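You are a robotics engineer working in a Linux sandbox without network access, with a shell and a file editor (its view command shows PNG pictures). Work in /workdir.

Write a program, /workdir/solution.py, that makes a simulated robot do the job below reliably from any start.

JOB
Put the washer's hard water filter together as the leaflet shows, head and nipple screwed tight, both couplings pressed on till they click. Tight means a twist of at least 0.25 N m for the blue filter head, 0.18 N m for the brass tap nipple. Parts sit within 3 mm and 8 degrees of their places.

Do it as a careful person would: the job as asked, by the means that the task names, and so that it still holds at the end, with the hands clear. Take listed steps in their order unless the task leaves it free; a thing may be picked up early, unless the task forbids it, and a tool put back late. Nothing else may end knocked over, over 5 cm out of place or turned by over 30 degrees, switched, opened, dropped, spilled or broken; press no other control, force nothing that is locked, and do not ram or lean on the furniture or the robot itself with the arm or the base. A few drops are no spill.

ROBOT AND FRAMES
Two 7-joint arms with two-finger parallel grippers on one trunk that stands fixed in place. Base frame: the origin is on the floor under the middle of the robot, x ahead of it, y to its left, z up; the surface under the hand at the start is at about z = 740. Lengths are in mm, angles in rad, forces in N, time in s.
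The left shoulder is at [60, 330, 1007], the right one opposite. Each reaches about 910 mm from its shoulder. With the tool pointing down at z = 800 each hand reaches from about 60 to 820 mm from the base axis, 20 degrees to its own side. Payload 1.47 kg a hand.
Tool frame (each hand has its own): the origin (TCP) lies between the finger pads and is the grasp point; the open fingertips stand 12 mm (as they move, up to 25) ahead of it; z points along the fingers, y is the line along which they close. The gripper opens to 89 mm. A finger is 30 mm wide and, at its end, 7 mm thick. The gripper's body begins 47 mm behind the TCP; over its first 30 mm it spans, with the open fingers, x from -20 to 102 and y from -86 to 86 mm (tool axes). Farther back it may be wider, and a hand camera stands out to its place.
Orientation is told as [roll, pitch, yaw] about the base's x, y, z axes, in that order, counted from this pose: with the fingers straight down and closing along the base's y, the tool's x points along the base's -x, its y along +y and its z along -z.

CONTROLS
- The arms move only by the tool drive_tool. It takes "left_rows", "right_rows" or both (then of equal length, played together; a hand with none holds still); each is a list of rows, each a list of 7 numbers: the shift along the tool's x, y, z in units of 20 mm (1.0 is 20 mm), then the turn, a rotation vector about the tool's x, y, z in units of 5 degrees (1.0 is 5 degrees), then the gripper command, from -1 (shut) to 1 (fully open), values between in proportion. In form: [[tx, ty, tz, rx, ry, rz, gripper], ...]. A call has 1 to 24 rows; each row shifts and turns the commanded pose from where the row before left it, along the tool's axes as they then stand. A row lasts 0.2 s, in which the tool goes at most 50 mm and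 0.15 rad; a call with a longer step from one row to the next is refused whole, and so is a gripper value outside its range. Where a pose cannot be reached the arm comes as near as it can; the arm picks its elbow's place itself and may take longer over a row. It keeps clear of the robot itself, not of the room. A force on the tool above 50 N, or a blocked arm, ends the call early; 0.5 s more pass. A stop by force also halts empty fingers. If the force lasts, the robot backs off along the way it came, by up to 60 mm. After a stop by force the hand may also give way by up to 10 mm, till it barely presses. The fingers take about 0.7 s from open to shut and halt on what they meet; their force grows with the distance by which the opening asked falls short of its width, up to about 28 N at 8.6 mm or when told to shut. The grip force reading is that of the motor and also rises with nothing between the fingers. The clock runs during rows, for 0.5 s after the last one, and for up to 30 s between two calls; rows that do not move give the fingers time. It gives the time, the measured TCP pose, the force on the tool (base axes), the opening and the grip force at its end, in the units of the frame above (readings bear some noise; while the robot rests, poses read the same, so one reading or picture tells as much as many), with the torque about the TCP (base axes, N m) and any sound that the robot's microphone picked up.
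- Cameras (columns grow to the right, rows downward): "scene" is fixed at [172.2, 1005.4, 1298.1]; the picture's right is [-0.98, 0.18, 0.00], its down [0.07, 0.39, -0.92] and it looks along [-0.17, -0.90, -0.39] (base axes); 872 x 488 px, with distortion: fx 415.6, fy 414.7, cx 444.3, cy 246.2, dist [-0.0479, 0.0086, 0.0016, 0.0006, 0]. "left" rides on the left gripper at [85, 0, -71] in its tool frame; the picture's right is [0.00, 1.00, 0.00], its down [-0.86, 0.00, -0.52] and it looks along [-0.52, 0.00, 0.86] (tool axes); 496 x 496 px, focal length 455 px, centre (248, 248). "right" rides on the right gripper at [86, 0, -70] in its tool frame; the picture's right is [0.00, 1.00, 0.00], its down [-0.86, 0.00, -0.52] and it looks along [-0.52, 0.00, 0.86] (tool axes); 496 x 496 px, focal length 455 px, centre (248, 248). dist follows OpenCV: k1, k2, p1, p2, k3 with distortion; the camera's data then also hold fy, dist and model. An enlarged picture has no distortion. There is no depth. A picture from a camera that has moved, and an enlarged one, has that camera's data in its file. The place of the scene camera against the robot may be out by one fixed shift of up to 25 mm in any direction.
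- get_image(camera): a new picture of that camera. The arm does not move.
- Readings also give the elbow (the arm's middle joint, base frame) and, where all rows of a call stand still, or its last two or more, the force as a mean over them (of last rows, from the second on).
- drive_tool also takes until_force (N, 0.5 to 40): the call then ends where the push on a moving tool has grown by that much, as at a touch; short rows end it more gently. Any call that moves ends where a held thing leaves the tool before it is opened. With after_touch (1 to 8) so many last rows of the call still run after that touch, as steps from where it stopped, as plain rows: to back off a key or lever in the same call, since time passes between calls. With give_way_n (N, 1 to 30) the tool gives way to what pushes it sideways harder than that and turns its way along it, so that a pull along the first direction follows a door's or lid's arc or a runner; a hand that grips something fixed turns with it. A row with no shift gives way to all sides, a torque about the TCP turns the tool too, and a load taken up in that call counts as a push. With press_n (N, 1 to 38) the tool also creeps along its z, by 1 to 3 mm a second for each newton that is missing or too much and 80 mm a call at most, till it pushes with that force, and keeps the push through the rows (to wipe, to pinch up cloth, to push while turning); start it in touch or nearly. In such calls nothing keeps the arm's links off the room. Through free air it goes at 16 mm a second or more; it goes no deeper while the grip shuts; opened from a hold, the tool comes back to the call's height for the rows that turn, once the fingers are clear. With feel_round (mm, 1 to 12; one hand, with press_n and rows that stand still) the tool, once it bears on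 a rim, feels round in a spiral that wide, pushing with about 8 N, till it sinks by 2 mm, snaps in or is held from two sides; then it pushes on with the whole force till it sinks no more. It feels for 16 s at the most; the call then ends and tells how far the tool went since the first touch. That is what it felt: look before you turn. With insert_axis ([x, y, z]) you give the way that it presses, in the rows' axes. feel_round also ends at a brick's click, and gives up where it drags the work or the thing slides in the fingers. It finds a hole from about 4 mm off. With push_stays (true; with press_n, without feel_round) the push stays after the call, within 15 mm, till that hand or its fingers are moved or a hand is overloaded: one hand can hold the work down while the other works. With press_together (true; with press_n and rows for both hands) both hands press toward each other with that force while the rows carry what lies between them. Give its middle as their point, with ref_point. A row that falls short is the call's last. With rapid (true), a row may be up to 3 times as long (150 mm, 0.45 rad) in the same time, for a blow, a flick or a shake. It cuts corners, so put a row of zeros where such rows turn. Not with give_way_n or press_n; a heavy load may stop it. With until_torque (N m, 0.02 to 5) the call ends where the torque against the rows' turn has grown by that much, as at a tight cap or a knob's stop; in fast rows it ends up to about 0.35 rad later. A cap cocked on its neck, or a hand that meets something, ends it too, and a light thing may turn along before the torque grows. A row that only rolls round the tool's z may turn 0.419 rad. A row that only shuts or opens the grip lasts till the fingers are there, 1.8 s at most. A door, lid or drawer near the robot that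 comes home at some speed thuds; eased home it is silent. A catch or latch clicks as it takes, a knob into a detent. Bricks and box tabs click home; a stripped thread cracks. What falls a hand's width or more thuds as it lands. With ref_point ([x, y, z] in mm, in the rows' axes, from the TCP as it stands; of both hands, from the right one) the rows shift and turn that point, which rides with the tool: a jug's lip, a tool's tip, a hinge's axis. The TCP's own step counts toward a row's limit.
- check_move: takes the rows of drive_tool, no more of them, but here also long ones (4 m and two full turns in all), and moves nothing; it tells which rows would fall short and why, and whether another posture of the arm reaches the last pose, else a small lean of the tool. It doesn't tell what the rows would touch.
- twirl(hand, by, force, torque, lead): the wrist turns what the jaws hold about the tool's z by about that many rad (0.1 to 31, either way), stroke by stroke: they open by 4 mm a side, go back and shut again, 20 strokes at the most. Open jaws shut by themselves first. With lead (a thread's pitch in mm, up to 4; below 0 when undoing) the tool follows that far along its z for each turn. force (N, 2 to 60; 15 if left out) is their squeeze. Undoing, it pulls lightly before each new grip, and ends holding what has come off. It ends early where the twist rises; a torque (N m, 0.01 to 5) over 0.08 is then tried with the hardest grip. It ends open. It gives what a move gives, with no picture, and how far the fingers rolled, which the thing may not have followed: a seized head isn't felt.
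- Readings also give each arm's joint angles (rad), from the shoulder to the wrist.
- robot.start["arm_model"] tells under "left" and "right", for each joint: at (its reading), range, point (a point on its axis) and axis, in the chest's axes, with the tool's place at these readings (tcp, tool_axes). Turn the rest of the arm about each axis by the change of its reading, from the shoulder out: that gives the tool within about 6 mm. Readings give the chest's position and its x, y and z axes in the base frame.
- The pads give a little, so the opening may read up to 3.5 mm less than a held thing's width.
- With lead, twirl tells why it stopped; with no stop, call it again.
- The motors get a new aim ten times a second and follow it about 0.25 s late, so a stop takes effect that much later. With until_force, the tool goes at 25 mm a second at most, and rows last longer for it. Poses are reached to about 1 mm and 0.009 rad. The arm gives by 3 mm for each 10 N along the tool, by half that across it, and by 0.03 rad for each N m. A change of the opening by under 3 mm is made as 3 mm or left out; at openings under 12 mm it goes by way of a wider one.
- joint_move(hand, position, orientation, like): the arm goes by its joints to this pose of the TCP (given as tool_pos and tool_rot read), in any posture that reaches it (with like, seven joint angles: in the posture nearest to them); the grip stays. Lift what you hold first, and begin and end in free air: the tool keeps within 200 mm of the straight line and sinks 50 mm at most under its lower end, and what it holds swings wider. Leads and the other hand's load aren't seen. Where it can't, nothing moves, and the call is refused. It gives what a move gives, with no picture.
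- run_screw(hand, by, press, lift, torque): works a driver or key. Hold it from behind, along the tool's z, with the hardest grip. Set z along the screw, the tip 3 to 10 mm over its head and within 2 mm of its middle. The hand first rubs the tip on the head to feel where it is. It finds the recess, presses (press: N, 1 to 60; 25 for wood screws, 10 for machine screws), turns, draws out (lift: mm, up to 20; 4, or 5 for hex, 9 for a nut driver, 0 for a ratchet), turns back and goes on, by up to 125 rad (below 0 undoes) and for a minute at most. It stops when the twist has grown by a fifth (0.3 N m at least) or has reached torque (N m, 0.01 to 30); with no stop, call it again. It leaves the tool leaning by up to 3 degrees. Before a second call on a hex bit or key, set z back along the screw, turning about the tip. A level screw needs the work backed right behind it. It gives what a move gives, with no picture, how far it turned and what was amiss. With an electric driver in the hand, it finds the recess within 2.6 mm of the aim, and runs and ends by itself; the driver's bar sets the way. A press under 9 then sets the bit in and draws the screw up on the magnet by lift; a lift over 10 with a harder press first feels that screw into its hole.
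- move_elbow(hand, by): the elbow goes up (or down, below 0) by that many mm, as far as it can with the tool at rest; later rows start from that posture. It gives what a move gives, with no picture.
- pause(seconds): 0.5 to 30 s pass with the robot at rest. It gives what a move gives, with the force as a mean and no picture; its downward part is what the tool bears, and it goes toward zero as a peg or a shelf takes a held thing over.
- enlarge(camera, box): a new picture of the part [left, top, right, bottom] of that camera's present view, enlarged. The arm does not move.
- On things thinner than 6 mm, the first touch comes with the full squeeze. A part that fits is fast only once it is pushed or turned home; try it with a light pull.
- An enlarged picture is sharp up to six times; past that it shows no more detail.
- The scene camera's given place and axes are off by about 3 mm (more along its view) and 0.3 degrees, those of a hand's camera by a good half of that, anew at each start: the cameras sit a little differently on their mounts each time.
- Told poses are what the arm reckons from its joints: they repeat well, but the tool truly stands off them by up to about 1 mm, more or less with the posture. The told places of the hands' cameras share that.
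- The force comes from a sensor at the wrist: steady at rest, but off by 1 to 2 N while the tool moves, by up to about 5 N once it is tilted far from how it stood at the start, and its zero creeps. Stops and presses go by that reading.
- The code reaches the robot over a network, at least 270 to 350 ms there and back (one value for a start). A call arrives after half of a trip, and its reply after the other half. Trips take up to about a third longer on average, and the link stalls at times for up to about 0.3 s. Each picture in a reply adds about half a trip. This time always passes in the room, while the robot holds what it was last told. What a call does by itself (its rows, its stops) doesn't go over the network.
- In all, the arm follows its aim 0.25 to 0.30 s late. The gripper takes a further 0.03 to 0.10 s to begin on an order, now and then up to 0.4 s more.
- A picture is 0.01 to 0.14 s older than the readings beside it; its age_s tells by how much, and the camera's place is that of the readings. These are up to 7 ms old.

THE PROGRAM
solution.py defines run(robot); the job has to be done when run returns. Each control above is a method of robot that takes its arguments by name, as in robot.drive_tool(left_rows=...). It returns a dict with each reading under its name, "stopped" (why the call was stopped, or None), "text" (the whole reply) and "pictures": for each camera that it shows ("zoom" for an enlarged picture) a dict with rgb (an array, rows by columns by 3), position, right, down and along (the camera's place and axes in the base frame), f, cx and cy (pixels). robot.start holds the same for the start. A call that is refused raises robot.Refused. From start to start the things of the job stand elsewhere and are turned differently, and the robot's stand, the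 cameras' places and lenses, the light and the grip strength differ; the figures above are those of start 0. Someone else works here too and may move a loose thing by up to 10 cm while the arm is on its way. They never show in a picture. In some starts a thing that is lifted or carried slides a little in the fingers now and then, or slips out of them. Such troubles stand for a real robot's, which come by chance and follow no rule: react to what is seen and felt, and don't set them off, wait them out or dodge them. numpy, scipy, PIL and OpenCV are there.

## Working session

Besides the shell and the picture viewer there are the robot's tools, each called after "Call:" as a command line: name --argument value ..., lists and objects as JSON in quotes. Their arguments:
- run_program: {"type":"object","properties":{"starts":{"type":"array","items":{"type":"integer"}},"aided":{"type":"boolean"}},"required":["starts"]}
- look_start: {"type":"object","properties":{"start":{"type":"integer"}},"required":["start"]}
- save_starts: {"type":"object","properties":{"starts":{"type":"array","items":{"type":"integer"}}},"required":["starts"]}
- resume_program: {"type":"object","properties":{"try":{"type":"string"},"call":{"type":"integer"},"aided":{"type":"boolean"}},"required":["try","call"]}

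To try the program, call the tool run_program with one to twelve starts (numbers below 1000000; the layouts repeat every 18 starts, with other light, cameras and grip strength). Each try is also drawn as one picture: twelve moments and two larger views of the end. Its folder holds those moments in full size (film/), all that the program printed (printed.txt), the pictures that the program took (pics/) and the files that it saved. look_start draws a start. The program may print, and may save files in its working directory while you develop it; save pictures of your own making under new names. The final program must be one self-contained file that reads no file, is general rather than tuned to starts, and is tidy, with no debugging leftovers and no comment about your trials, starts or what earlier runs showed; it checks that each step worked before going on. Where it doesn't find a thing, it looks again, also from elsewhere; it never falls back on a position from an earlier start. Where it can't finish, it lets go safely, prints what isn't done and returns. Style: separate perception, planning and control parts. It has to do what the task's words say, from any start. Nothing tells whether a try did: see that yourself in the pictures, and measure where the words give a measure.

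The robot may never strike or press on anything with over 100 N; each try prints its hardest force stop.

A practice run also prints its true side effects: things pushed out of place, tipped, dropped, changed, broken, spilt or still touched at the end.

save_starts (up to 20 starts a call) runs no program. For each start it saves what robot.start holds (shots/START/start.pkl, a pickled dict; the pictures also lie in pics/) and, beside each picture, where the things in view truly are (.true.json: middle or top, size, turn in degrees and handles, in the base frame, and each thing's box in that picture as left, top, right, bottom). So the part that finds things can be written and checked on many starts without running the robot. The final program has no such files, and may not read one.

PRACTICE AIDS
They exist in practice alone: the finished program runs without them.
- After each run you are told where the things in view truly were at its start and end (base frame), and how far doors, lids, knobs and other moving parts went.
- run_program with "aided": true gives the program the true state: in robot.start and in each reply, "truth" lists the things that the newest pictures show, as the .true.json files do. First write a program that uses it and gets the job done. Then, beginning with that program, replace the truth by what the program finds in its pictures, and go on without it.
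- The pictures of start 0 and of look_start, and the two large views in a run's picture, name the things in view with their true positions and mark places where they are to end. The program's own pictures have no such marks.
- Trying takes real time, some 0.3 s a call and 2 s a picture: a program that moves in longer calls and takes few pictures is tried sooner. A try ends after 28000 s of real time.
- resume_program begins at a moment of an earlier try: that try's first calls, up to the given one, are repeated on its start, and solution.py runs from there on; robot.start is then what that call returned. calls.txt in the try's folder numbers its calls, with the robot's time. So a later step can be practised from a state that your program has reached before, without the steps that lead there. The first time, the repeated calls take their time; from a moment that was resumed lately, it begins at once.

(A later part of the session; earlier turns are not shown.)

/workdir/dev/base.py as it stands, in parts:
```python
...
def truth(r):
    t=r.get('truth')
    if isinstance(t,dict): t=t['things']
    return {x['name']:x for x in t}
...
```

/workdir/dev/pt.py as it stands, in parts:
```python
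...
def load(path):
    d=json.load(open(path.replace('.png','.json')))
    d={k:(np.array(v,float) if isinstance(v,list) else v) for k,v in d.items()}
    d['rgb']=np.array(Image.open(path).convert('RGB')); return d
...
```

```bash
cd /workdir && cat dev/base.py && cat dev/base2.py && cat solution.py | tail -80
```

```text
import numpy as np, pickle, cv2
from scipy.spatial.transform import Rotation as Rot
R0=np.diag([-1.,1.,-1.])
def rot_of(rpy): return Rot.from_euler('xyz',rpy).as_matrix()@R0
def rpy_of(R): return Rot.from_matrix(R@R0).as_euler('xyz')
def down(yaw=0,pitch=0,roll=0): return rot_of([roll,pitch,yaw])
class Arm:
    def __init__(s,robot,side,ctx):
        s.robot=robot; s.side=side; s.ctx=ctx; s.grip=1.0
    @property
    def pos(s): return np.array(s.ctx['last'][s.side+'_tool_pos'],float)
    @property
    def R(s): return rot_of(s.ctx['last'][s.side+'_tool_rot'])
    def rows(s,p,R,step=45,turn=0.14,p0=None,Ra=None):
        p0=s.pos if p0 is None else p0; Ra=s.R if Ra is None else Ra
        rv=Rot.from_matrix(Ra.T@R).as_rotvec()
        n=max(1,int(np.ceil(max(np.linalg.norm(p-p0)/step,np.linalg.norm(rv)/turn))))
        out=[];Rc=Ra
        for i in range(n):
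            out.append(list(Rc.T@(p-p0)/n/20)+list(rv/n/np.radians(5))+[s.grip])
            Rc=Rc@Rot.from_rotvec(rv/n).as_matrix()
        return [[float(v) for v in r] for r in out]
    def drive(s,rows,**k):
        for i in range(0,len(rows),24):
            r=s.robot.drive_tool(**{s.side+'_rows':rows[i:i+24]},**k)
            s.ctx['last']=r
            if r['stopped']: print('stopped',r['stopped']); break
        return r
    def go(s,p,R=None,step=45,turn=0.14,**k):
        return s.drive(s.rows(np.array(p,float),s.R if R is None else R,step,turn),**k)
    def setgrip(s,w,n=1):
        s.grip=float(np.clip(w/44.5-1,-1,1)); return s.drive([[0,0,0,0,0,0,s.grip]]*n)
def truth(r):
    t=r.get('truth')
    if isinstance(t,dict): t=t['things']
    return {x['name']:x for x in t}
def proj(pic,P):
    d=np.asarray(P,float)-pic['position']
    z=d@pic['along']
    return np.stack([pic['cx']+pic['f']*(d@pic['right'])/z, pic['cy']+pic['f']*(d@pic['down'])/z],-1)
CAMP=np.array([85.,0,-71]); CAMA=np.array([-0.518,0,0.855])
def look_pose(target,dist,yaw,elev):
    """camera looks at target from dist, heading yaw, elev = angle below horizontal"""
    R=down(yaw,elev-np.radians(58.8))
    cam=np.array(target,float)-dist*(R@CAMA)
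    return cam-R@CAMP,R
def zoom_at(robot,cam,pic,P,half_mm):
    c=proj(pic,P); d=np.linalg.norm(np.array(P)-pic['position']); h=max(pic['f']*half_mm/d,20)
    c=np.clip(c,h,496-h)
    return robot.enlarge(camera=cam,box=[float(c[0]-h),float(c[1]-h),float(c[0]+h),float(c[1]+h)])
class Kin:
    def __init__(s,m,chest):
        s.at=np.array(m['at']); s.lim=np.array(m['range']); s.pt=np.array(m['point'])+chest; s.ax=np.array(m['axis']); s.ax/=np.linalg.norm(s.ax,axis=1)[:,None]
        s.tcp=np.array(m['tcp'])+chest; s.R=Rot.from_matrix(np.array(m['tool_axes']).T).as_matrix()
    def fk(s,q):
        Rs=Rot.from_rotvec(s.ax*(np.array(q)-s.at)[:,None]).as_matrix()
        R=np.eye(3);t=np.zeros(3);P=[];A=[]
        for i in range(7):
            P.append(R@s.pt[i]+t);A.append(R@s.ax[i])
            t=t+R@(s.pt[i]-Rs[i]@s.pt[i]);R=R@Rs[i]
        return R@s.tcp+t,R@s.R,np.array(P),np.array(A)
    def ik(s,p,R,q,it=60,pull=0.3):
        q=np.array(q,float)
        for k in range(it):
            t,Rq,P,A=s.fk(q)
            e=np.r_[(p-t)/300,Rot.from_matrix(R@Rq.T).as_rotvec()]
            J=np.vstack([np.cross(A,t-P).T/300,A.T])
            Ji=J.T@np.linalg.inv(J@J.T+1e-3*np.eye(6))
            n=np.zeros(7); n[2]=-q[2]*pull*(k<it-8)
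            d=Ji@e+n-Ji@(J@n)
            q=np.clip(q+d*min(1,.4/max(1e-9,abs(d).max())),s.lim[:,0]+.02,s.lim[:,1]-.02)
        return q,np.linalg.norm(e)*300
np.set_printoptions(precision=2,suppress=True,linewidth=160)
def tip(w): return 12+np.sqrt(55**2-(35.465-(89-w)/2)**2)-42.04
class Arm2(Arm):
    def __init__(s,robot,side,ctx):
        super().__init__(robot,side,ctx)
        m=robot.start.get('arm_model') or pickle.loads(ARMM)
        s.K=Kin(m[side],np.array([0,0,1007.])); s.sg=1 if side=='right' else -1
        s.grip=float(np.clip(robot.start[side+'_opening']/44.5-1,-1,1))
    @property
    def q(s): return np.array(s.ctx['last'][s.side+'_joint angles'])
    def solve(s,p,R):
        p=np.array(p,float); w=p-246*R[:,2]; th=np.arctan2(w[1]+330*s.sg,w[0]-60)
        best=None
        for j7 in (-2,0,2):
            q,e=s.K.ik(p,R,[s.sg*th,0.2,0,1.7,0,1.2,j7])
            if best is None or e<best[1]-.5: best=(q,e)
        return best
    def heading(s,p): return np.arctan2(p[1]+330*s.sg,p[0]-60)
    def jm(s,p,R):
        q,e=s.solve(p,R); t0=s.ctx['last']['clock']
        r=s.robot.joint_move(hand=s.side,position=[float(v) for v in p],orientation=[float(v) for v in rpy_of(R)],like=[float(v) for v in q])
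        s.ctx['last']=r
        print('jm',s.side,'e',round(e,1),'dq',s.q-q,'dp',s.pos-p,'dt',round(r['clock']-t0,1),r['stopped'])
        return r
    def rep(s,tag):
        r=s.ctx['last']; extra=[l for l in r['text'].split('\n') if not l.startswith(('left_','right_','chest','clock','head pan','left joints','right joints'))]
        print(tag,r['clock'],s.pos,rpy_of(s.R),'F',r[s.side+'_wrist_force'],'T',r[s.side+'_wrist_torque'],'open',r[s.side+'_opening'],r[s.side+'_gripper_force'],extra)
    def snap(s,names=()):
        r=s.robot.get_image(camera=s.side); T=truth(r)
        for n in T:
            if any(k in n for k in names): print('   true',n,T[n]['centre'],T[n]['yaw'],T[n]['tilt'])
        return r
def bowl_axis(T):
    b=T['clear filter bowl']; y=np.radians(b['yaw']); u=np.array([np.cos(y),np.sin(y),0])
    c=np.array(b['centre']); c[2]=740
    return c-20*u,u
ARMM= b'\x80\x04\x95\xad\x06\x00\x00\x00\x00\x00\x00}\x94(\x8c\x04left\x94}\x94(\x8c\x02at\x94]\x94(G?\xde\xa6\xa0\x12Y\x9e\xd8G\xbf\xb9laR*o?G?\xa41z\xccN\xf8\x8cG?\xfe\xaer\xda\x12/\xadG?pl\xca-\xb6\x1b\xb0G?\xf5,\xf9]N\x8f\xb0G\xc0\x04\xfe($\x0bx\x03e\x8c\x05range\x94]\x94(]\x94(G\xc0\x08oD\x91)\x88\x90G@\x08oD\x91)\x88\x90e]\x94(G\xc0\x002V\xff\xc1\x15\xdfG@\x00y\xd5\xe4\xa3\x83\'e]\x94(G\xc0\x08oD\x91)\x88\x90G@\x08oD\x91)\x88\x90e]\x94(G\xbf\xaa\xce\xee\x0f<\xb3\xe5G@\tE\xbc\x01\xa3n/e]\x94(G\xc0\x08oD\x91)\x88\x90G@\x08oD\x91)\x88\x90e]\x94(G\xbf\xfa\x87i\xec,\xe4eG@\x08\xda\x80If{_e]\x94(G\xc0\x08oD\x91)\x88\x90G@\x08oD\x91)\x88\x90ee\x8c\x05point\x94]\x94(]\x94(G@N\x00\x00\x00\x00\x00\x00G@t\xa0\x00\x00\x00\x00\x00G\x00\x00\x00\x00\x00\x00\x00\x00e]\x94(G@N\x00\x00\x00\x00\x00\x00G@t\xa0\x00\x00\x00\x00\x00G\x00\x00\x00\x00\x00\x00\x00\x00e]\x94(G@A\x19\x99\x99\x99\x99\x9aG@uvfffffG@r9\x99\x99\x99\x99\x9ae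]\x94(G@S\xe6fffffG@s\xd8\x00\x00\x00\x00\x00G@r\x8c\xcc\xcc\xcc\xcc\xcde]\x94(G@x\x08\x00\x00\x00\x00\x00G@a\xf333333G@r\x00\x00\x00\x00\x00\x00e]\x94(G@x\x08\x00\x00\x00\x00\x00G@a\xf333333G@r\x00\x00\x00\x00\x00\x00e]\x94(G@|)\x99\x99\x99\x99\x9aG@Z\x80\x00\x00\x00\x00\x00G@g\xe0\x00\x00\x00\x00\x00ee\x8c\x04axis\x94]\x94(]\x94(G\x00\x00\x00\x00\x00\x00\x00\x00G\x00\x00\x00\x00\x00\x00\x00\x00G\xbf\xf0\x00\x00\x00\x00\x00\x00e]\x94(G?\xdd\x7fb\xb6\xae}VG?\xecffffffG\x00\x00\x00\x00\x00\x00\x00\x00e]\x94(G?\xb6\x87+\x02\x0cI\xbaG\xbf\xa7e\xfd\x8a\xda\xb9\xf5G\xbf\xef\xd7\xdb\xf4\x87\xfc\xb9e]\x94(G?\xdf\xb4\xa23\x9c\x0e\xbfG?\xeb\xccc\xf1A \\G?o\xf2\xe4\x8e\x8aq\xdee]\x94(G\xbf\xea\xf7e\xfd\x8a\xda\xbaG?\xde\xb0 \xc4\x9b\xa5\xe3G?\xcf\\(\xf5\xc2\x8f\\e]\x94(G?\xdf\xa7\x86\xc2&\x80\x9dG?\xeb\xcf\xaa\xcd\x9e\x83\xe4G?\x1a6\xe2\xeb\x1cC-e]\x94(G?\x1a6\xe2\xeb\x1cC-G\xbf*6\xe2\xeb\x1cC-G?\xf0\x00\x00\x00\x00\x00\x00ee\x8c\x06slides\x94]\x94(\x89\x89\x89\x89\x89\x89\x89e\x8c\x03tcp\x94]\x94(G@|)\x99\x99\x99\x99\x9aG@Z\x86fffffG@D\x99\x99\x99\x99\x99\x9ae\x8c\ttool_axes\x94]\x94(]\x94(G\xbf\xf0\x00\x00\x00\x00\x00\x00G\xbf*6\xe2\xeb\x1cC-G?\x1a6\xe2\xeb\x1cC-e]\x94(G\xbf*6\xe2\xeb\x1cC-G?\xf0\x00\x00\x00\x00\x00\x00G?*6\xe2\xeb\x1cC-e]\x94(G\xbf\x1a6\xe2\xeb\x1cC-G?*6\xe2\xeb\x1cC-G\xbf\xf0\x00\x00\x00\x00\x00\x00eeu\x8c\x05right\x94}\x94(h\x03]\x94(G\xbf\xf0*y\xbb\xad\xc0\x98G\xbf\xec\x06\xa2\xb1pO\xf4G?\xe9e+\xd3\xc3a\x13G@\x01\x9aK\xdb\xa0\xa5\'G?\xe2\x8f\x1d>\xd5\'\xe5G?\xfa\x13\x9e\xad\xd5\x90\xc1G@\x05\xf9\x13\xe8\x14P\xf0eh\x05]\x94(]\x94(G\xc0\x08oD\x91)\x88\x90G@\x08oD\x91)\x88\x90e]\x94(G\xc0\x002V\xff\xc1\x15\xdfG@\x00y\xd5\xe4\xa3\x83\'e]\x94(G\xc0\x08oD\x91)\x88\x90G@\x08oD\x91)\x88\x90e]\x94(G\xbf\xaa\xce\xee\x0f<\xb3\xe5G@\tE\xbc\x01\xa3n/e]\x94(G\xc0\x08oD\x91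)\x88\x90G@\x08oD\x91)\x88\x90e]\x94(G\xbf\xfa\x87i\xec,\xe4eG@\x08\xda\x80If{_e]\x94(G\xc0\x08oD\x91)\x88\x90G@\x08oD\x91)\x88\x90eeh\x0e]\x94(]\x94(G@N\x00\x00\x00\x00\x00\x00G\xc0t\xa0\x00\x00\x00\x00\x00G\x00\x00\x00\x00\x00\x00\x00\x00e]\x94(G@N\x00\x00\x00\x00\x00\x00G\xc0t\xa0\x00\x00\x00\x00\x00G\x00\x00\x00\x00\x00\x00\x00\x00e]\x94(G\xc0M\xcc\xcc\xcc\xcc\xcc\xcdG\xc0al\xcc\xcc\xcc\xcc\xcdG@gs33333e]\x94(G\xc0.\xcc\xcc\xcc\xcc\xcc\xcdG\xc0ap\x00\x00\x00\x00\x00G@j\xfc\xcc\xcc\xcc\xcc\xcde]\x94(G@s\x91\x99\x99\x99\x99\x9aG\xc0l\xcc\xcc\xcc\xcc\xcc\xcdG@r\xc9\x99\x99\x99\x99\x9ae]\x94(G@s\x91\x99\x99\x99\x99\x9aG\xc0l\xcc\xcc\xcc\xcc\xcc\xcdG@r\xc9\x99\x99\x99\x99\x9ae]\x94(G@w\xf1\x99\x99\x99\x99\x9aG\xc0p9\x99\x99\x99\x99\x9aG@ip\x00\x00\x00\x00\x00eeh\x17]\x94(]\x94(G\x00\x00\x00\x00\x00\x00\x00\x00G\x00\x00\x00\x00\x00\x00\x00\x00G?\xf0\x00\x00\x00\x00\x00\x00e]\x94(G?\xeb\x1a\x9f\xbev\xc8\xb4G?\xe1\x02\x0cI\xba^5G\x00\x00\x00\x00\x00\x00\x00\x00e]\x94(G\xbf\xda\x1f\xf2\xe4\x8e\x8arG?\xe4\xd1\xb7\x17X\xe2\x19G?\xe4~($\x0bx\x03e]\x94(G?\xd6{\xb2\xfe\xc5m]G?\xe8M\x01:\x92\xa3\x05G\xbf\xe1\x85\x1e\xb8Q\xeb\x85e]\x94(G?\xed|\x1b\xdaQ\x19\xceG\xbf\xd8\x96\xbb\x98\xc7\xe2\x82G?\xad\xd9\x7fb\xb6\xae}e]\x94(G?\xd8\xa23\x9c\x0e\xbe\xe0G?\xed\x897K\xc6\xa7\xf0G\xbf@bM\xd2\xf1\xa9\xfce]\x94(G\xbfJ6\xe2\xeb\x1cC-G\xbf*6\xe2\xeb\x1cC-G\xbf\xf0\x00\x00\x00\x00\x00\x00eeh ]\x94(\x89\x89\x89\x89\x89\x89\x89eh"]\x94(G@w\xf0\x00\x00\x00\x00\x00G\xc0p;33333G@J\xd9\x99\x99\x99\x99\x9aeh$]\x94(]\x94(G\xbf\xf0\x00\x00\x00\x00\x00\x00G?\x1a6\xe2\xeb\x1cC-G?J6\xe2\xeb\x1cC-e]\x94(G?\x1a6\xe2\xeb\x1cC-G?\xf0\x00\x00\x00\x00\x00\x00G\xbf*6\xe2\xeb\x1cC-e]\x94(G\xbfJ6\xe2\xeb\x1cC-G\xbf*6\xe2\xeb\x1cC-G\xbf\xf0\x00\x00\x00\x00\x00\x00eeuu.'
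import time
class Arm3(Arm2):
    def __init__(s,robot,side,ctx):
        super().__init__(robot,side,ctx); s.sync()
    def sync(s): s.cp,s.cR=s.pos,s.R
    def go(s,p,R=None,step=45,turn=0.14,**k):
        R=s.cR if R is None else R; p=np.array(p,float)
        r=s.drive(s.rows(p,R,step,turn,s.cp,s.cR),**k)
        if r['stopped'] or 'press_n' in k or 'give_way_n' in k: s.sync()
        else: s.cp,s.cR=p,R
        if 'short' in r['text'] or 'reach' in r['text']: s.rep('SHORT')
        return r
    def jm(s,p,R):
        r=super().jm(p,R); s.cp,s.cR=np.array(p,float),R; return r
    def by(s,d,**k): return s.go(s.cp+np.array(d,float),**k)
    def roll(s,a,dz=0,step=.4,**k): 
        n=int(np.ceil(abs(a)/step))
        r=s.drive([[0,0,dz/n/20,0,0,a/n/np.radians(5),s.grip]]*n,**k)
        if r['stopped'] or 'press_n' in k or 'give_way_n' in k: s.sync()
        else: s.cp=s.cp+dz*s.cR[:,2]; s.cR=s.cR@Rot.from_rotvec([0,0,a]).as_matrix()
        return r
def pose(cam_dir,lean=0):
    """camera side points toward cam_dir (deg); lean>0: hand leans to the camera side"""
    return down(np.radians(cam_dir)+np.pi,-np.radians(lean))
UP=np.array([0,0,1.])
def xy(t): return np.array([t[0],t[1],0.])
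def hold(L,ax,u):
    d=np.degrees(np.arctan2(u[1],u[0])); R=pose(d,30)
    p=xy(ax)+u*54+UP*742.0-15*R[:,0]-tip(58)*R[:,2]
    L.jm(p-80*R[:,2]+u*20,R); L.setgrip(76); L.go(p-30*R[:,2]); L.go(p,step=5,until_force=5); L.setgrip(40); L.rep('hold')
def screw(A,w,torque,pitch,n=12,ang=130,names=('bowl','head')):
    for k in range(n):
        A.setgrip(w-15)
        r=A.roll(np.radians(ang),dz=pitch*ang/360,step=.2,until_torque=torque); A.rep('stroke'); print('   L',r['left_wrist_force'],r['left_wrist_torque'])
        if r['stopped']: break
        A.setgrip(w+10); A.roll(np.radians(-ang))
        if k%2==0: A.snap(names)
    A.snap(names)
def zoom(A,P,h):
    r=A.robot.get_image(camera=A.side); zoom_at(A.robot,A.side,r['pictures'][A.side],P,h); return truth(r)
def standup(A,c,head,L,Fs,tilt,w,spot,lean2,name,rad):
    """c centre, head heading deg of axis (toward top)"""
    a=np.array([np.cos(np.radians(head))*np.sin(np.radians(tilt)),np.sin(np.radians(head))*np.sin(np.radians(tilt)),np.cos(np.radians(tilt))])
    o=np.array(c,float)-a*L/2; R=pose(head+180,-60); F=o+a*Fs; F[2]=740+2+15*np.sin(np.radians(60)); p=F-tip(w)*R[:,2]
    A.jm(p+UP*110,R); A.setgrip(w+20); A.go(p-25*R[:,2]+UP*5,step=25); zoom(A,c,45); A.go(p,step=5,until_force=5); A.rep('at'); A.setgrip(w-15); A.rep('grip')
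    ot=R.T@(o-p)
    A.by([0,0,40],step=20); R2=pose(head+180,lean2); p2=np.array(spot,float)-R2@ot
    A.go(p2+UP*35,R2); zoom(A,A.cp+R2[:,2]*20,45); A.go(p2+UP*8,step=15); A.by([0,0,-12],step=2,until_force=2); A.rep('stood'); print('   expected',p2)
    A.setgrip(w+16); A.go(A.cp-40*R2[:,2],step=15); A.by([0,0,50]); A.snap([name])
        r=s.robot.joint_move(hand=s.side,position=[float(v) for v in p],orientation=[float(v) for v in rpy_of(R)],like=[float(v) for v in q])
        s.ctx['last']=r
        print('jm',s.side,'e',round(e,1),'dq',s.q-q,'dp',s.pos-p,'dt',round(r['clock']-t0,1),r['stopped'])
        return r
    def rep(s,tag):
        r=s.ctx['last']; extra=[l for l in r['text'].split('\n') if not l.startswith(('left_','right_','chest','clock','head pan','left joints','right joints'))]
        print(tag,r['clock'],s.pos,rpy_of(s.R),'F',r[s.side+'_wrist_force'],'T',r[s.side+'_wrist_torque'],'open',r[s.side+'_opening'],r[s.side+'_gripper_force'],extra)
    def snap(s,names=()):
        r=s.robot.get_image(camera=s.side); T=truth(r)
        for n in T:
            if any(k in n for k in names): print('   true',n,T[n]['centre'],T[n]['yaw'],T[n]['tilt'])
        return r
def bowl_axis(T):
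    b=T['clear filter bowl']; y=np.radians(b['yaw']); u=np.array([np.cos(y),np.sin(y),0])
    c=np.array(b['centre']); c[2]=740
    return c-20*u,u
ARMM= b'\x80\x04\x95\xad\x06\x00\x00\x00\x00\x00\x00}\x94(\x8c\x04left\x94}\x94(\x8c\x02at\x94]\x94(G?\xde\xa6\xa0\x12Y\x9e\xd8G\xbf\xb9laR*o?G?\xa41z\xccN\xf8\x8cG?\xfe\xaer\xda\x12/\xadG?pl\xca-\xb6\x1b\xb0G?\xf5,\xf9]N\x8f\xb0G\xc0\x04\xfe($\x0bx\x03e\x8c\x05range\x94]\x94(]\x94(G\xc0\x08oD\x91)\x88\x90G@\x08oD\x91)\x88\x90e]\x94(G\xc0\x002V\xff\xc1\x15\xdfG@\x00y\xd5\xe4\xa3\x83\'e]\x94(G\xc0\x08oD\x91)\x88\x90G@\x08oD\x91)\x88\x90e]\x94(G\xbf\xaa\xce\xee\x0f<\xb3\xe5G@\tE\xbc\x01\xa3n/e]\x94(G\xc0\x08oD\x91)\x88\x90G@\x08oD\x91)\x88\x90e]\x94(G\xbf\xfa\x87i\xec,\xe4eG@\x08\xda\x80If{_e]\x94(G\xc0\x08oD\x91)\x88\x90G@\x08oD\x91)\x88\x90ee\x8c\x05point\x94]\x94(]\x94(G@N\x00\x00\x00\x00\x00\x00G@t\xa0\x00\x00\x00\x00\x00G\x00\x00\x00\x00\x00\x00\x00\x00e]\x94(G@N\x00\x00\x00\x00\x00\x00G@t\xa0\x00\x00\x00\x00\x00G\x00\x00\x00\x00\x00\x00\x00\x00e]\x94(G@A\x19\x99\x99\x99\x99\x9aG@uvfffffG@r9\x99\x99\x99\x99\x9ae]\x94(G@S\xe6fffffG@s\xd8\x00\x00\x00\x00\x00G@r\x8c\xcc\xcc\xcc\xcc\xcde]\x94(G@x\x08\x00\x00\x00\x00\x00G@a\xf333333G@r\x00\x00\x00\x00\x00\x00e]\x94(G@x\x08\x00\x00\x00\x00\x00G@a\xf333333G@r\x00\x00\x00\x00\x00\x00e]\x94(G@|)\x99\x99\x99\x99\x9aG@Z\x80\x00\x00\x00\x00\x00G@g\xe0\x00\x00\x00\x00\x00ee\x8c\x04axis\x94]\x94(]\x94(G\x00\x00\x00\x00\x00\x00\x00\x00G\x00\x00\x00\x00\x00\x00\x00\x00G\xbf\xf0\x00\x00\x00\x00\x00\x00e]\x94(G?\xdd\x7fb\xb6\xae}VG?\xecffffffG\x00\x00\x00\x00\x00\x00\x00\x00e]\x94(G?\xb6\x87+\x02\x0cI\xbaG\xbf\xa7e\xfd\x8a\xda\xb9\xf5G\xbf\xef\xd7\xdb\xf4\x87\xfc\xb9e]\x94(G?\xdf\xb4\xa23\x9c\x0e\xbfG?\xeb\xccc\xf1A \\G?o\xf2\xe4\x8e\x8aq\xdee]\x94(G\xbf\xea\xf7e\xfd\x8a\xda\xbaG?\xde\xb0 \xc4\x9b\xa5\xe3G?\xcf\\(\xf5\xc2\x8f\\e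]\x94(G?\xdf\xa7\x86\xc2&\x80\x9dG?\xeb\xcf\xaa\xcd\x9e\x83\xe4G?\x1a6\xe2\xeb\x1cC-e]\x94(G?\x1a6\xe2\xeb\x1cC-G\xbf*6\xe2\xeb\x1cC-G?\xf0\x00\x00\x00\x00\x00\x00ee\x8c\x06slides\x94]\x94(\x89\x89\x89\x89\x89\x89\x89e\x8c\x03tcp\x94]\x94(G@|)\x99\x99\x99\x99\x9aG@Z\x86fffffG@D\x99\x99\x99\x99\x99\x9ae\x8c\ttool_axes\x94]\x94(]\x94(G\xbf\xf0\x00\x00\x00\x00\x00\x00G\xbf*6\xe2\xeb\x1cC-G?\x1a6\xe2\xeb\x1cC-e]\x94(G\xbf*6\xe2\xeb\x1cC-G?\xf0\x00\x00\x00\x00\x00\x00G?*6\xe2\xeb\x1cC-e]\x94(G\xbf\x1a6\xe2\xeb\x1cC-G?*6\xe2\xeb\x1cC-G\xbf\xf0\x00\x00\x00\x00\x00\x00eeu\x8c\x05right\x94}\x94(h\x03]\x94(G\xbf\xf0*y\xbb\xad\xc0\x98G\xbf\xec\x06\xa2\xb1pO\xf4G?\xe9e+\xd3\xc3a\x13G@\x01\x9aK\xdb\xa0\xa5\'G?\xe2\x8f\x1d>\xd5\'\xe5G?\xfa\x13\x9e\xad\xd5\x90\xc1G@\x05\xf9\x13\xe8\x14P\xf0eh\x05]\x94(]\x94(G\xc0\x08oD\x91)\x88\x90G@\x08oD\x91)\x88\x90e]\x94(G\xc0\x002V\xff\xc1\x15\xdfG@\x00y\xd5\xe4\xa3\x83\'e]\x94(G\xc0\x08oD\x91)\x88\x90G@\x08oD\x91)\x88\x90e]\x94(G\xbf\xaa\xce\xee\x0f<\xb3\xe5G@\tE\xbc\x01\xa3n/e]\x94(G\xc0\x08oD\x91)\x88\x90G@\x08oD\x91)\x88\x90e]\x94(G\xbf\xfa\x87i\xec,\xe4eG@\x08\xda\x80If{_e]\x94(G\xc0\x08oD\x91)\x88\x90G@\x08oD\x91)\x88\x90eeh\x0e]\x94(]\x94(G@N\x00\x00\x00\x00\x00\x00G\xc0t\xa0\x00\x00\x00\x00\x00G\x00\x00\x00\x00\x00\x00\x00\x00e]\x94(G@N\x00\x00\x00\x00\x00\x00G\xc0t\xa0\x00\x00\x00\x00\x00G\x00\x00\x00\x00\x00\x00\x00\x00e]\x94(G\xc0M\xcc\xcc\xcc\xcc\xcc\xcdG\xc0al\xcc\xcc\xcc\xcc\xcdG@gs33333e]\x94(G\xc0.\xcc\xcc\xcc\xcc\xcc\xcdG\xc0ap\x00\x00\x00\x00\x00G@j\xfc\xcc\xcc\xcc\xcc\xcde]\x94(G@s\x91\x99\x99\x99\x99\x9aG\xc0l\xcc\xcc\xcc\xcc\xcc\xcdG@r\xc9\x99\x99\x99\x99\x9ae]\x94(G@s\x91\x99\x99\x99\x99\x9aG\xc0l\xcc\xcc\xcc\xcc\xcc\xcdG@r\xc9\x99\x99\x99\x99\x9ae]\x94(G@w\xf1\x99\x99\x99\x99\x9aG\xc0p9\x99\x99\x99\x99\x9aG@ip\x00\x00\x00\x00\x00eeh\x17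]\x94(]\x94(G\x00\x00\x00\x00\x00\x00\x00\x00G\x00\x00\x00\x00\x00\x00\x00\x00G?\xf0\x00\x00\x00\x00\x00\x00e]\x94(G?\xeb\x1a\x9f\xbev\xc8\xb4G?\xe1\x02\x0cI\xba^5G\x00\x00\x00\x00\x00\x00\x00\x00e]\x94(G\xbf\xda\x1f\xf2\xe4\x8e\x8arG?\xe4\xd1\xb7\x17X\xe2\x19G?\xe4~($\x0bx\x03e]\x94(G?\xd6{\xb2\xfe\xc5m]G?\xe8M\x01:\x92\xa3\x05G\xbf\xe1\x85\x1e\xb8Q\xeb\x85e]\x94(G?\xed|\x1b\xdaQ\x19\xceG\xbf\xd8\x96\xbb\x98\xc7\xe2\x82G?\xad\xd9\x7fb\xb6\xae}e]\x94(G?\xd8\xa23\x9c\x0e\xbe\xe0G?\xed\x897K\xc6\xa7\xf0G\xbf@bM\xd2\xf1\xa9\xfce]\x94(G\xbfJ6\xe2\xeb\x1cC-G\xbf*6\xe2\xeb\x1cC-G\xbf\xf0\x00\x00\x00\x00\x00\x00eeh ]\x94(\x89\x89\x89\x89\x89\x89\x89eh"]\x94(G@w\xf0\x00\x00\x00\x00\x00G\xc0p;33333G@J\xd9\x99\x99\x99\x99\x9aeh$]\x94(]\x94(G\xbf\xf0\x00\x00\x00\x00\x00\x00G?\x1a6\xe2\xeb\x1cC-G?J6\xe2\xeb\x1cC-e]\x94(G?\x1a6\xe2\xeb\x1cC-G?\xf0\x00\x00\x00\x00\x00\x00G\xbf*6\xe2\xeb\x1cC-e]\x94(G\xbfJ6\xe2\xeb\x1cC-G\xbf*6\xe2\xeb\x1cC-G\xbf\xf0\x00\x00\x00\x00\x00\x00eeuu.'
import time
class Arm3(Arm2):
    def __init__(s,robot,side,ctx):
        super().__init__(robot,side,ctx); s.sync()
    def sync(s): s.cp,s.cR=s.pos,s.R
    def go(s,p,R=None,step=45,turn=0.14,**k):
        R=s.cR if R is None else R; p=np.array(p,float)
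        r=s.drive(s.rows(p,R,step,turn,s.cp,s.cR),**k)
        if r['stopped'] or 'press_n' in k or 'give_way_n' in k: s.sync()
        else: s.cp,s.cR=p,R
        if 'short' in r['text'] or 'reach' in r['text']: s.rep('SHORT')
        return r
    def jm(s,p,R):
        r=super().jm(p,R); s.cp,s.cR=np.array(p,float),R; return r
    def by(s,d,**k): return s.go(s.cp+np.array(d,float),**k)
    def roll(s,a,dz=0,step=.4,**k): 
        n=int(np.ceil(abs(a)/step))
        r=s.drive([[0,0,dz/n/20,0,0,a/n/np.radians(5),s.grip]]*n,**k)
        if r['stopped'] or 'press_n' in k or 'give_way_n' in k: s.sync()
        else: s.cp=s.cp+dz*s.cR[:,2]; s.cR=s.cR@Rot.from_rotvec([0,0,a]).as_matrix()
        return r
def pose(cam_dir,lean=0):
    """camera side points toward cam_dir (deg); lean>0: hand leans to the camera side"""
    return down(np.radians(cam_dir)+np.pi,-np.radians(lean))
UP=np.array([0,0,1.])
def xy(t): return np.array([t[0],t[1],0.])
def hold(L,ax,u):
    d=np.degrees(np.arctan2(u[1],u[0])); R=pose(d,30)
    p=xy(ax)+u*54+UP*742.0-15*R[:,0]-tip(58)*R[:,2]
    L.jm(p-80*R[:,2]+u*20,R); L.setgrip(76); L.go(p-30*R[:,2]); L.go(p,step=5,until_force=5); L.setgrip(40); L.rep('hold')
def screw(A,w,torque,pitch,n=12,ang=130,names=('bowl','head')):
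    for k in range(n):
        A.setgrip(w-15)
        r=A.roll(np.radians(ang),dz=pitch*ang/360,step=.2,until_torque=torque); A.rep('stroke'); print('   L',r['left_wrist_force'],r['left_wrist_torque'])
        if r['stopped']: break
        A.setgrip(w+10); A.roll(np.radians(-ang))
        if k%2==0: A.snap(names)
    A.snap(names)
def zoom(A,P,h):
    r=A.robot.get_image(camera=A.side); zoom_at(A.robot,A.side,r['pictures'][A.side],P,h); return truth(r)
def standup(A,c,head,L,Fs,tilt,w,spot,lean2,name,rad):
    """c centre, head heading deg of axis (toward top)"""
    a=np.array([np.cos(np.radians(head))*np.sin(np.radians(tilt)),np.sin(np.radians(head))*np.sin(np.radians(tilt)),np.cos(np.radians(tilt))])
    o=np.array(c,float)-a*L/2; R=pose(head+180,-60); F=o+a*Fs; F[2]=740+2+15*np.sin(np.radians(60)); p=F-tip(w)*R[:,2]
    A.jm(p+UP*110,R); A.setgrip(w+20); A.go(p-25*R[:,2]+UP*5,step=25); zoom(A,c,45); A.go(p,step=5,until_force=5); A.rep('at'); A.setgrip(w-15); A.rep('grip')
    ot=R.T@(o-p)
    A.by([0,0,40],step=20); R2=pose(head+180,lean2); p2=np.array(spot,float)-R2@ot
    A.go(p2+UP*35,R2); zoom(A,A.cp+R2[:,2]*20,45); A.go(p2+UP*8,step=15); A.by([0,0,-12],step=2,until_force=2); A.rep('stood'); print('   expected',p2)
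    A.setgrip(w+16); A.go(A.cp-40*R2[:,2],step=15); A.by([0,0,50]); A.snap([name])
import json
def run(robot):
    ctx={'last':robot.start}
    L=Arm3(robot,'left',ctx);A=Arm3(robot,'right',ctx)
    out=[]
    def view(A,t,yaw,d=560,el=68):
        p,R=look_pose([t[0],t[1],740],d,np.radians(yaw),np.radians(el)); A.jm(p,R)
        r=robot.get_image(camera=A.side); out.append(truth(r))
    view(L,(500,130),5)
    L.jm([280,380,1080],pose(-90,0))
    view(A,(480,-130),-5)
    view(A,(450,-430),-30)
    view(A,(660,-330),-20,el=62)
    json.dump(out,open('truth.json','w'))
```

View /workdir/start0/pics/000_scene.png

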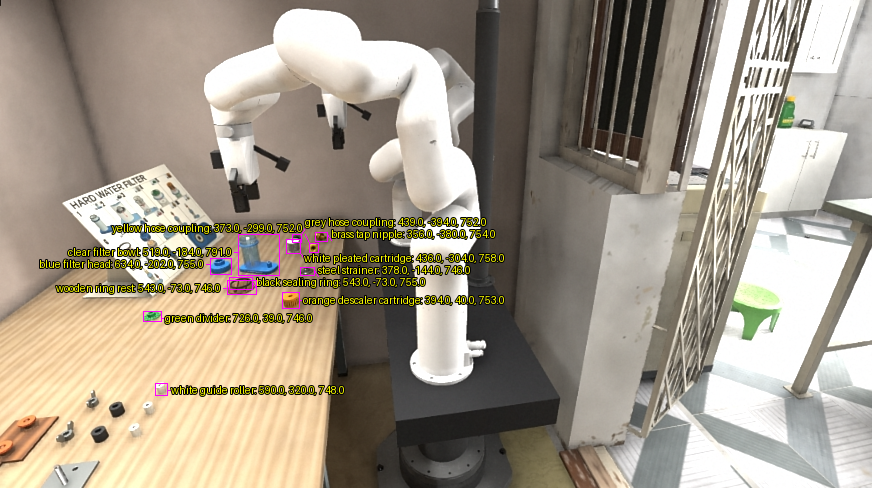

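```bash
cd /workdir && cat dev/mont.py dev/layouts.py; python3 dev/layouts.py | head -60; ls runs/016_start18 runs/016_start18/pics runs/015_start3 runs/015_start3/pics; nproc
```

```text
import sys
from PIL import Image, ImageDraw
def mont(files,out,cols=3,size=496,rot=True,gain=1.0):
    n=len(files); rows=(n+cols-1)//cols
    W=Image.new('RGB',(cols*size,rows*size))
    for i,f in enumerate(files):
        im=Image.open(f).convert('RGB')
        if rot: im=im.rotate(180)
        im.thumbnail((size,size))
        if gain!=1: im=im.point(lambda v:int(255*(v/255)**(1/gain)))
        ImageDraw.Draw(im).text((3,3),f.split('/')[-1],fill=(255,255,0))
        W.paste(im,(size*(i%cols),size*(i//cols)))
    W.save(out)
if __name__=='__main__':
    import argparse
    a=argparse.ArgumentParser(); a.add_argument('f',nargs='+'); a.add_argument('-o',default='/tmp/a.png'); a.add_argument('-c',type=int,default=3); a.add_argument('-s',type=int,default=496); a.add_argument('-n',action='store_true'); a.add_argument('-g',type=float,default=1.0)
    a=a.parse_args(); mont(a.f,a.o,a.c,a.s,not a.n,a.g)
import json,glob,numpy as np,cv2
def things(s):
    T={}
    for f in glob.glob(f'/workdir/shots/{s}/pics/*.true.json'):
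        for t in json.load(open(f))['things']: T[t['name']+('' if t['name'] not in ('leaflet',) else str(round(t['centre'][1])))]=t
    return T
COL={'bowl':(255,120,0),'strainer':(120,120,120),'pleated':(220,220,220),'divider':(0,200,0),'orange':(0,130,255),'sealing':(0,0,0),'screen':(0,0,255),'filter head':(255,0,0),'nipple':(0,160,190),'yellow hose':(0,230,230),'grey hose':(90,60,90),'rest':(40,80,130),'leaflet':(100,180,100)}
if __name__=='__main__':
    W=[]
    for s in range(18):
        im=np.full((300,380,3),255,np.uint8); k=.36
        P=lambda x,y:(int(170-y*k),int(330-x*k))
        for sg in (1,-1): cv2.circle(im,P(60,330*sg),int(715*k),(200,200,255),1)
        for x in (300,400,500,600,700,800): cv2.line(im,P(x,450),P(x,-600),(235,235,235),1)
        for y in range(-600,401,200): cv2.line(im,P(200,y),P(900,y),(235,235,235) if y else (180,180,180),1)
        for n,t in things(s).items():
            c=next((v for q,v in COL.items() if q in n),(200,0,200)); x,y,_=t['centre']; a=np.radians(t['yaw'])
            if 'bowl' in n or 'leaflet' in n:
                u=np.array([np.cos(a),np.sin(a)]);v=np.array([-u[1],u[0]])
                pts=[P(*(np.array([x,y])+u*i*t['size'][0]/2+v*j*t['size'][1]/2)) for i,j in((1,1),(1,-1),(-1,-1),(-1,1))]
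                cv2.polylines(im,[np.array(pts)],True,c,2)
                if 'bowl' in n: cv2.circle(im,P(*(np.array([x,y])-20*u)),int(27*k),c,-1)
            else: cv2.circle(im,P(x,y),int(max(t['size'][:2])/2*k),c,-1 if 'rest' not in n else 1)
        cv2.putText(im,str(s),(3,290),0,.6,(0,0,0),2); cv2.rectangle(im,(0,0),(379,299),(0,0,0),1); W.append(im)
    W+= [W[0]*0]*2
    cv2.imwrite('/tmp/a.png',np.vstack([np.hstack(W[i*4:i*4+4]) for i in range(5)]))
runs/015_start3:
calls.txt
film
film.png
pics
printed.txt
solution.py

runs/015_start3/pics:
233_right.json
233_right.png
235_right.json
235_right.png
236_zoom.json
236_zoom.png
240_right.json
240_right.png
241_zoom.json
241_zoom.png
247_right.json
247_right.png
248_zoom.json
248_zoom.png
253_right.json
253_right.png
254_zoom.json
254_zoom.png
255_right.json
255_right.png
261_right.json
261_right.png
262_zoom.json
262_zoom.png
267_right.json
267_right.png
268_zoom.json
268_zoom.png
274_right.json
274_right.png
275_right.json
275_right.png
278_right.json
278_right.png
279_zoom.json
279_zoom.png
285_right.json
285_right.png
286_zoom.json
286_zoom.png
289_right.json
289_right.png
295_right.json
295_right.png
305_right.json
305_right.png
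314_right.json
314_right.png
324_right.json
324_right.png
334_right.json
334_right.png
344_right.json
344_right.png
353_right.json
353_right.png
363_right.json
363_right.png
369_right.json
369_right.png
386_right.json
386_right.png
389_right.json
389_right.png
390_zoom.json
390_zoom.png

runs/016_start18:
calls.txt
film
film.png
pics
printed.txt
solution.py
truth.json

runs/016_start18/pics:
000_left.json
000_left.png
000_right.json
000_right.png
000_scene.json
000_scene.png
002_left.json
002_left.png
006_right.json
006_right.png
008_right.json
008_right.png
010_right.json
010_right.png
2
```

View /tmp/a.png

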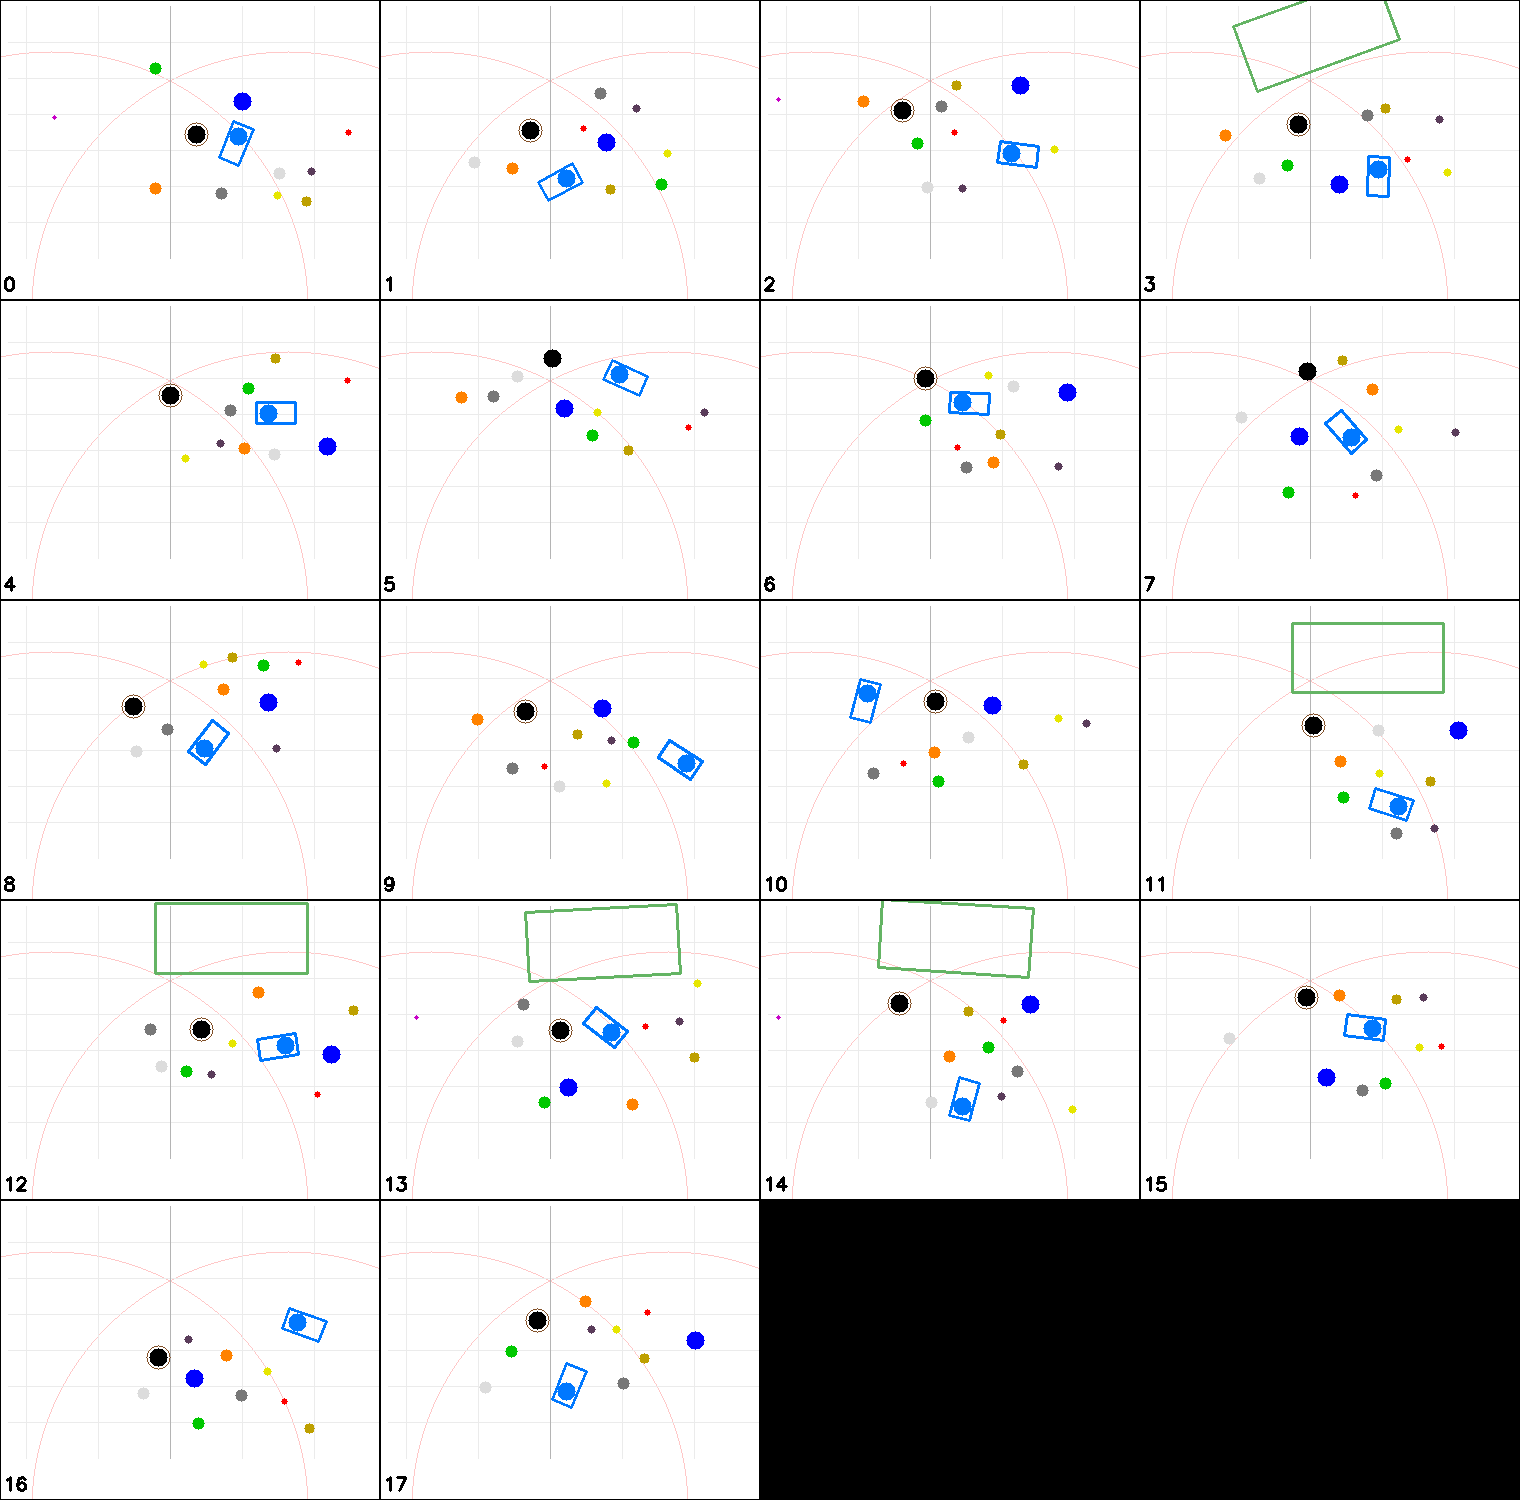

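```bash
cd /workdir && python3 dev/mont.py runs/016_start18/pics/0{02,06,08,10}_*.png runs/016_start23/pics/0{02,06,08,10}_*.png -c 4 -s 450 -o /tmp/b.png; cat runs/016_start18/pics/002_left.json; python3 -c "
import json
T={}
for t in json.load(open('runs/016_start18/truth.json')): T.update(t)
for k,v in T.items(): print(v)
"; cat runs/016_start18/calls.txt | cut -c1-250
```

```text
{"position": [290.5, 112.0, 1258.3], "right": [-0.0831, 0.9965, -0.0022], "down": [0.9243, 0.0778, 0.3738], "along": [0.3726, 0.0289, -0.9275], "f": 455.4, "cx": 248.0, "cy": 248.0, "age_s": 0.094}{'name': 'clear filter bowl', 'centre': [519.0, -184.0, 791.0], 'size': [108.0, 58.0, 102.0], 'yaw': 158.0, 'tilt': 0, 'foot_top_z': [740.0, 842.0]}
{'name': 'steel strainer', 'centre': [378.0, -144.0, 746.0], 'size': [38.0, 38.0, 12.0], 'yaw': 96.0, 'tilt': 0, 'foot_top_z': [740.0, 752.0]}
{'name': 'white pleated cartridge', 'centre': [436.0, -304.0, 758.0], 'size': [37.0, 37.0, 36.0], 'yaw': -18.0, 'tilt': 0, 'foot_top_z': [740.0, 776.0]}
{'name': 'green divider', 'centre': [726.0, 39.0, 746.0], 'size': [38.0, 38.0, 12.0], 'yaw': 150.0, 'tilt': 0, 'foot_top_z': [740.0, 752.0]}
{'name': 'orange descaler cartridge', 'centre': [394.0, 39.0, 753.0], 'size': [37.0, 37.0, 26.0], 'yaw': -152.0, 'tilt': 0, 'foot_top_z': [740.0, 766.0]}
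{'name': 'black sealing ring', 'centre': [543.0, -73.0, 755.0], 'size': [55.0, 55.0, 5.0], 'yaw': -83.0, 'tilt': 0, 'foot_top_z': [753.0, 758.0]}
{'name': 'red screen washer', 'centre': [549.0, -495.0, 747.0], 'size': [20.0, 20.0, 14.0], 'yaw': 160.0, 'tilt': 0, 'foot_top_z': [740.0, 754.0]}
{'name': 'blue filter head', 'centre': [634.0, -202.0, 755.0], 'size': [55.0, 55.0, 31.0], 'yaw': -14.0, 'tilt': 0, 'foot_top_z': [740.0, 771.0]}
{'name': 'brass tap nipple', 'centre': [356.0, -380.0, 754.0], 'size': [28.0, 28.0, 38.0], 'yaw': 145.0, 'tilt': 92, 'foot_top_z': [739.0, 768.0]}
{'name': 'yellow hose coupling', 'centre': [373.0, -299.0, 752.0], 'size': [27.0, 27.0, 46.0], 'yaw': -140.0, 'tilt': 100, 'foot_top_z': [731.0, 772.0]}
{'name': 'grey hose coupling', 'centre': [439.0, -394.0, 752.0], 'size': [27.0, 27.0, 46.0], 'yaw': -134.0, 'tilt': 100, 'foot_top_z': [731.0, 772.0]}
1 2.3 s joint_move
2 2.6 s get_image
3 4.8 s joint_move
4 11.3 s joint_move
5 11.6 s get_image
6 13.7 s joint_move
7 14.0 s get_image
8 15.8 s joint_move
9 16.2 s get_imageTraceback (most recent call last):
  File "/workdir/dev/mont.py", line 17, in <module>
    a=a.parse_args(); mont(a.f,a.o,a.c,a.s,not a.n,a.g)
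                      ~~~~^^^^^^^^^^^^^^^^^^^^^^^^^^^^^
  File "/workdir/dev/mont.py", line 7, in mont
    im=Image.open(f).convert('RGB')
       ~~~~~~~~~~^^^
    fp = builtins.open(filename, "rb")
FileNotFoundError: [Errno 2] No such file or directory: 'runs/016_start23/pics/002_*.png'
```

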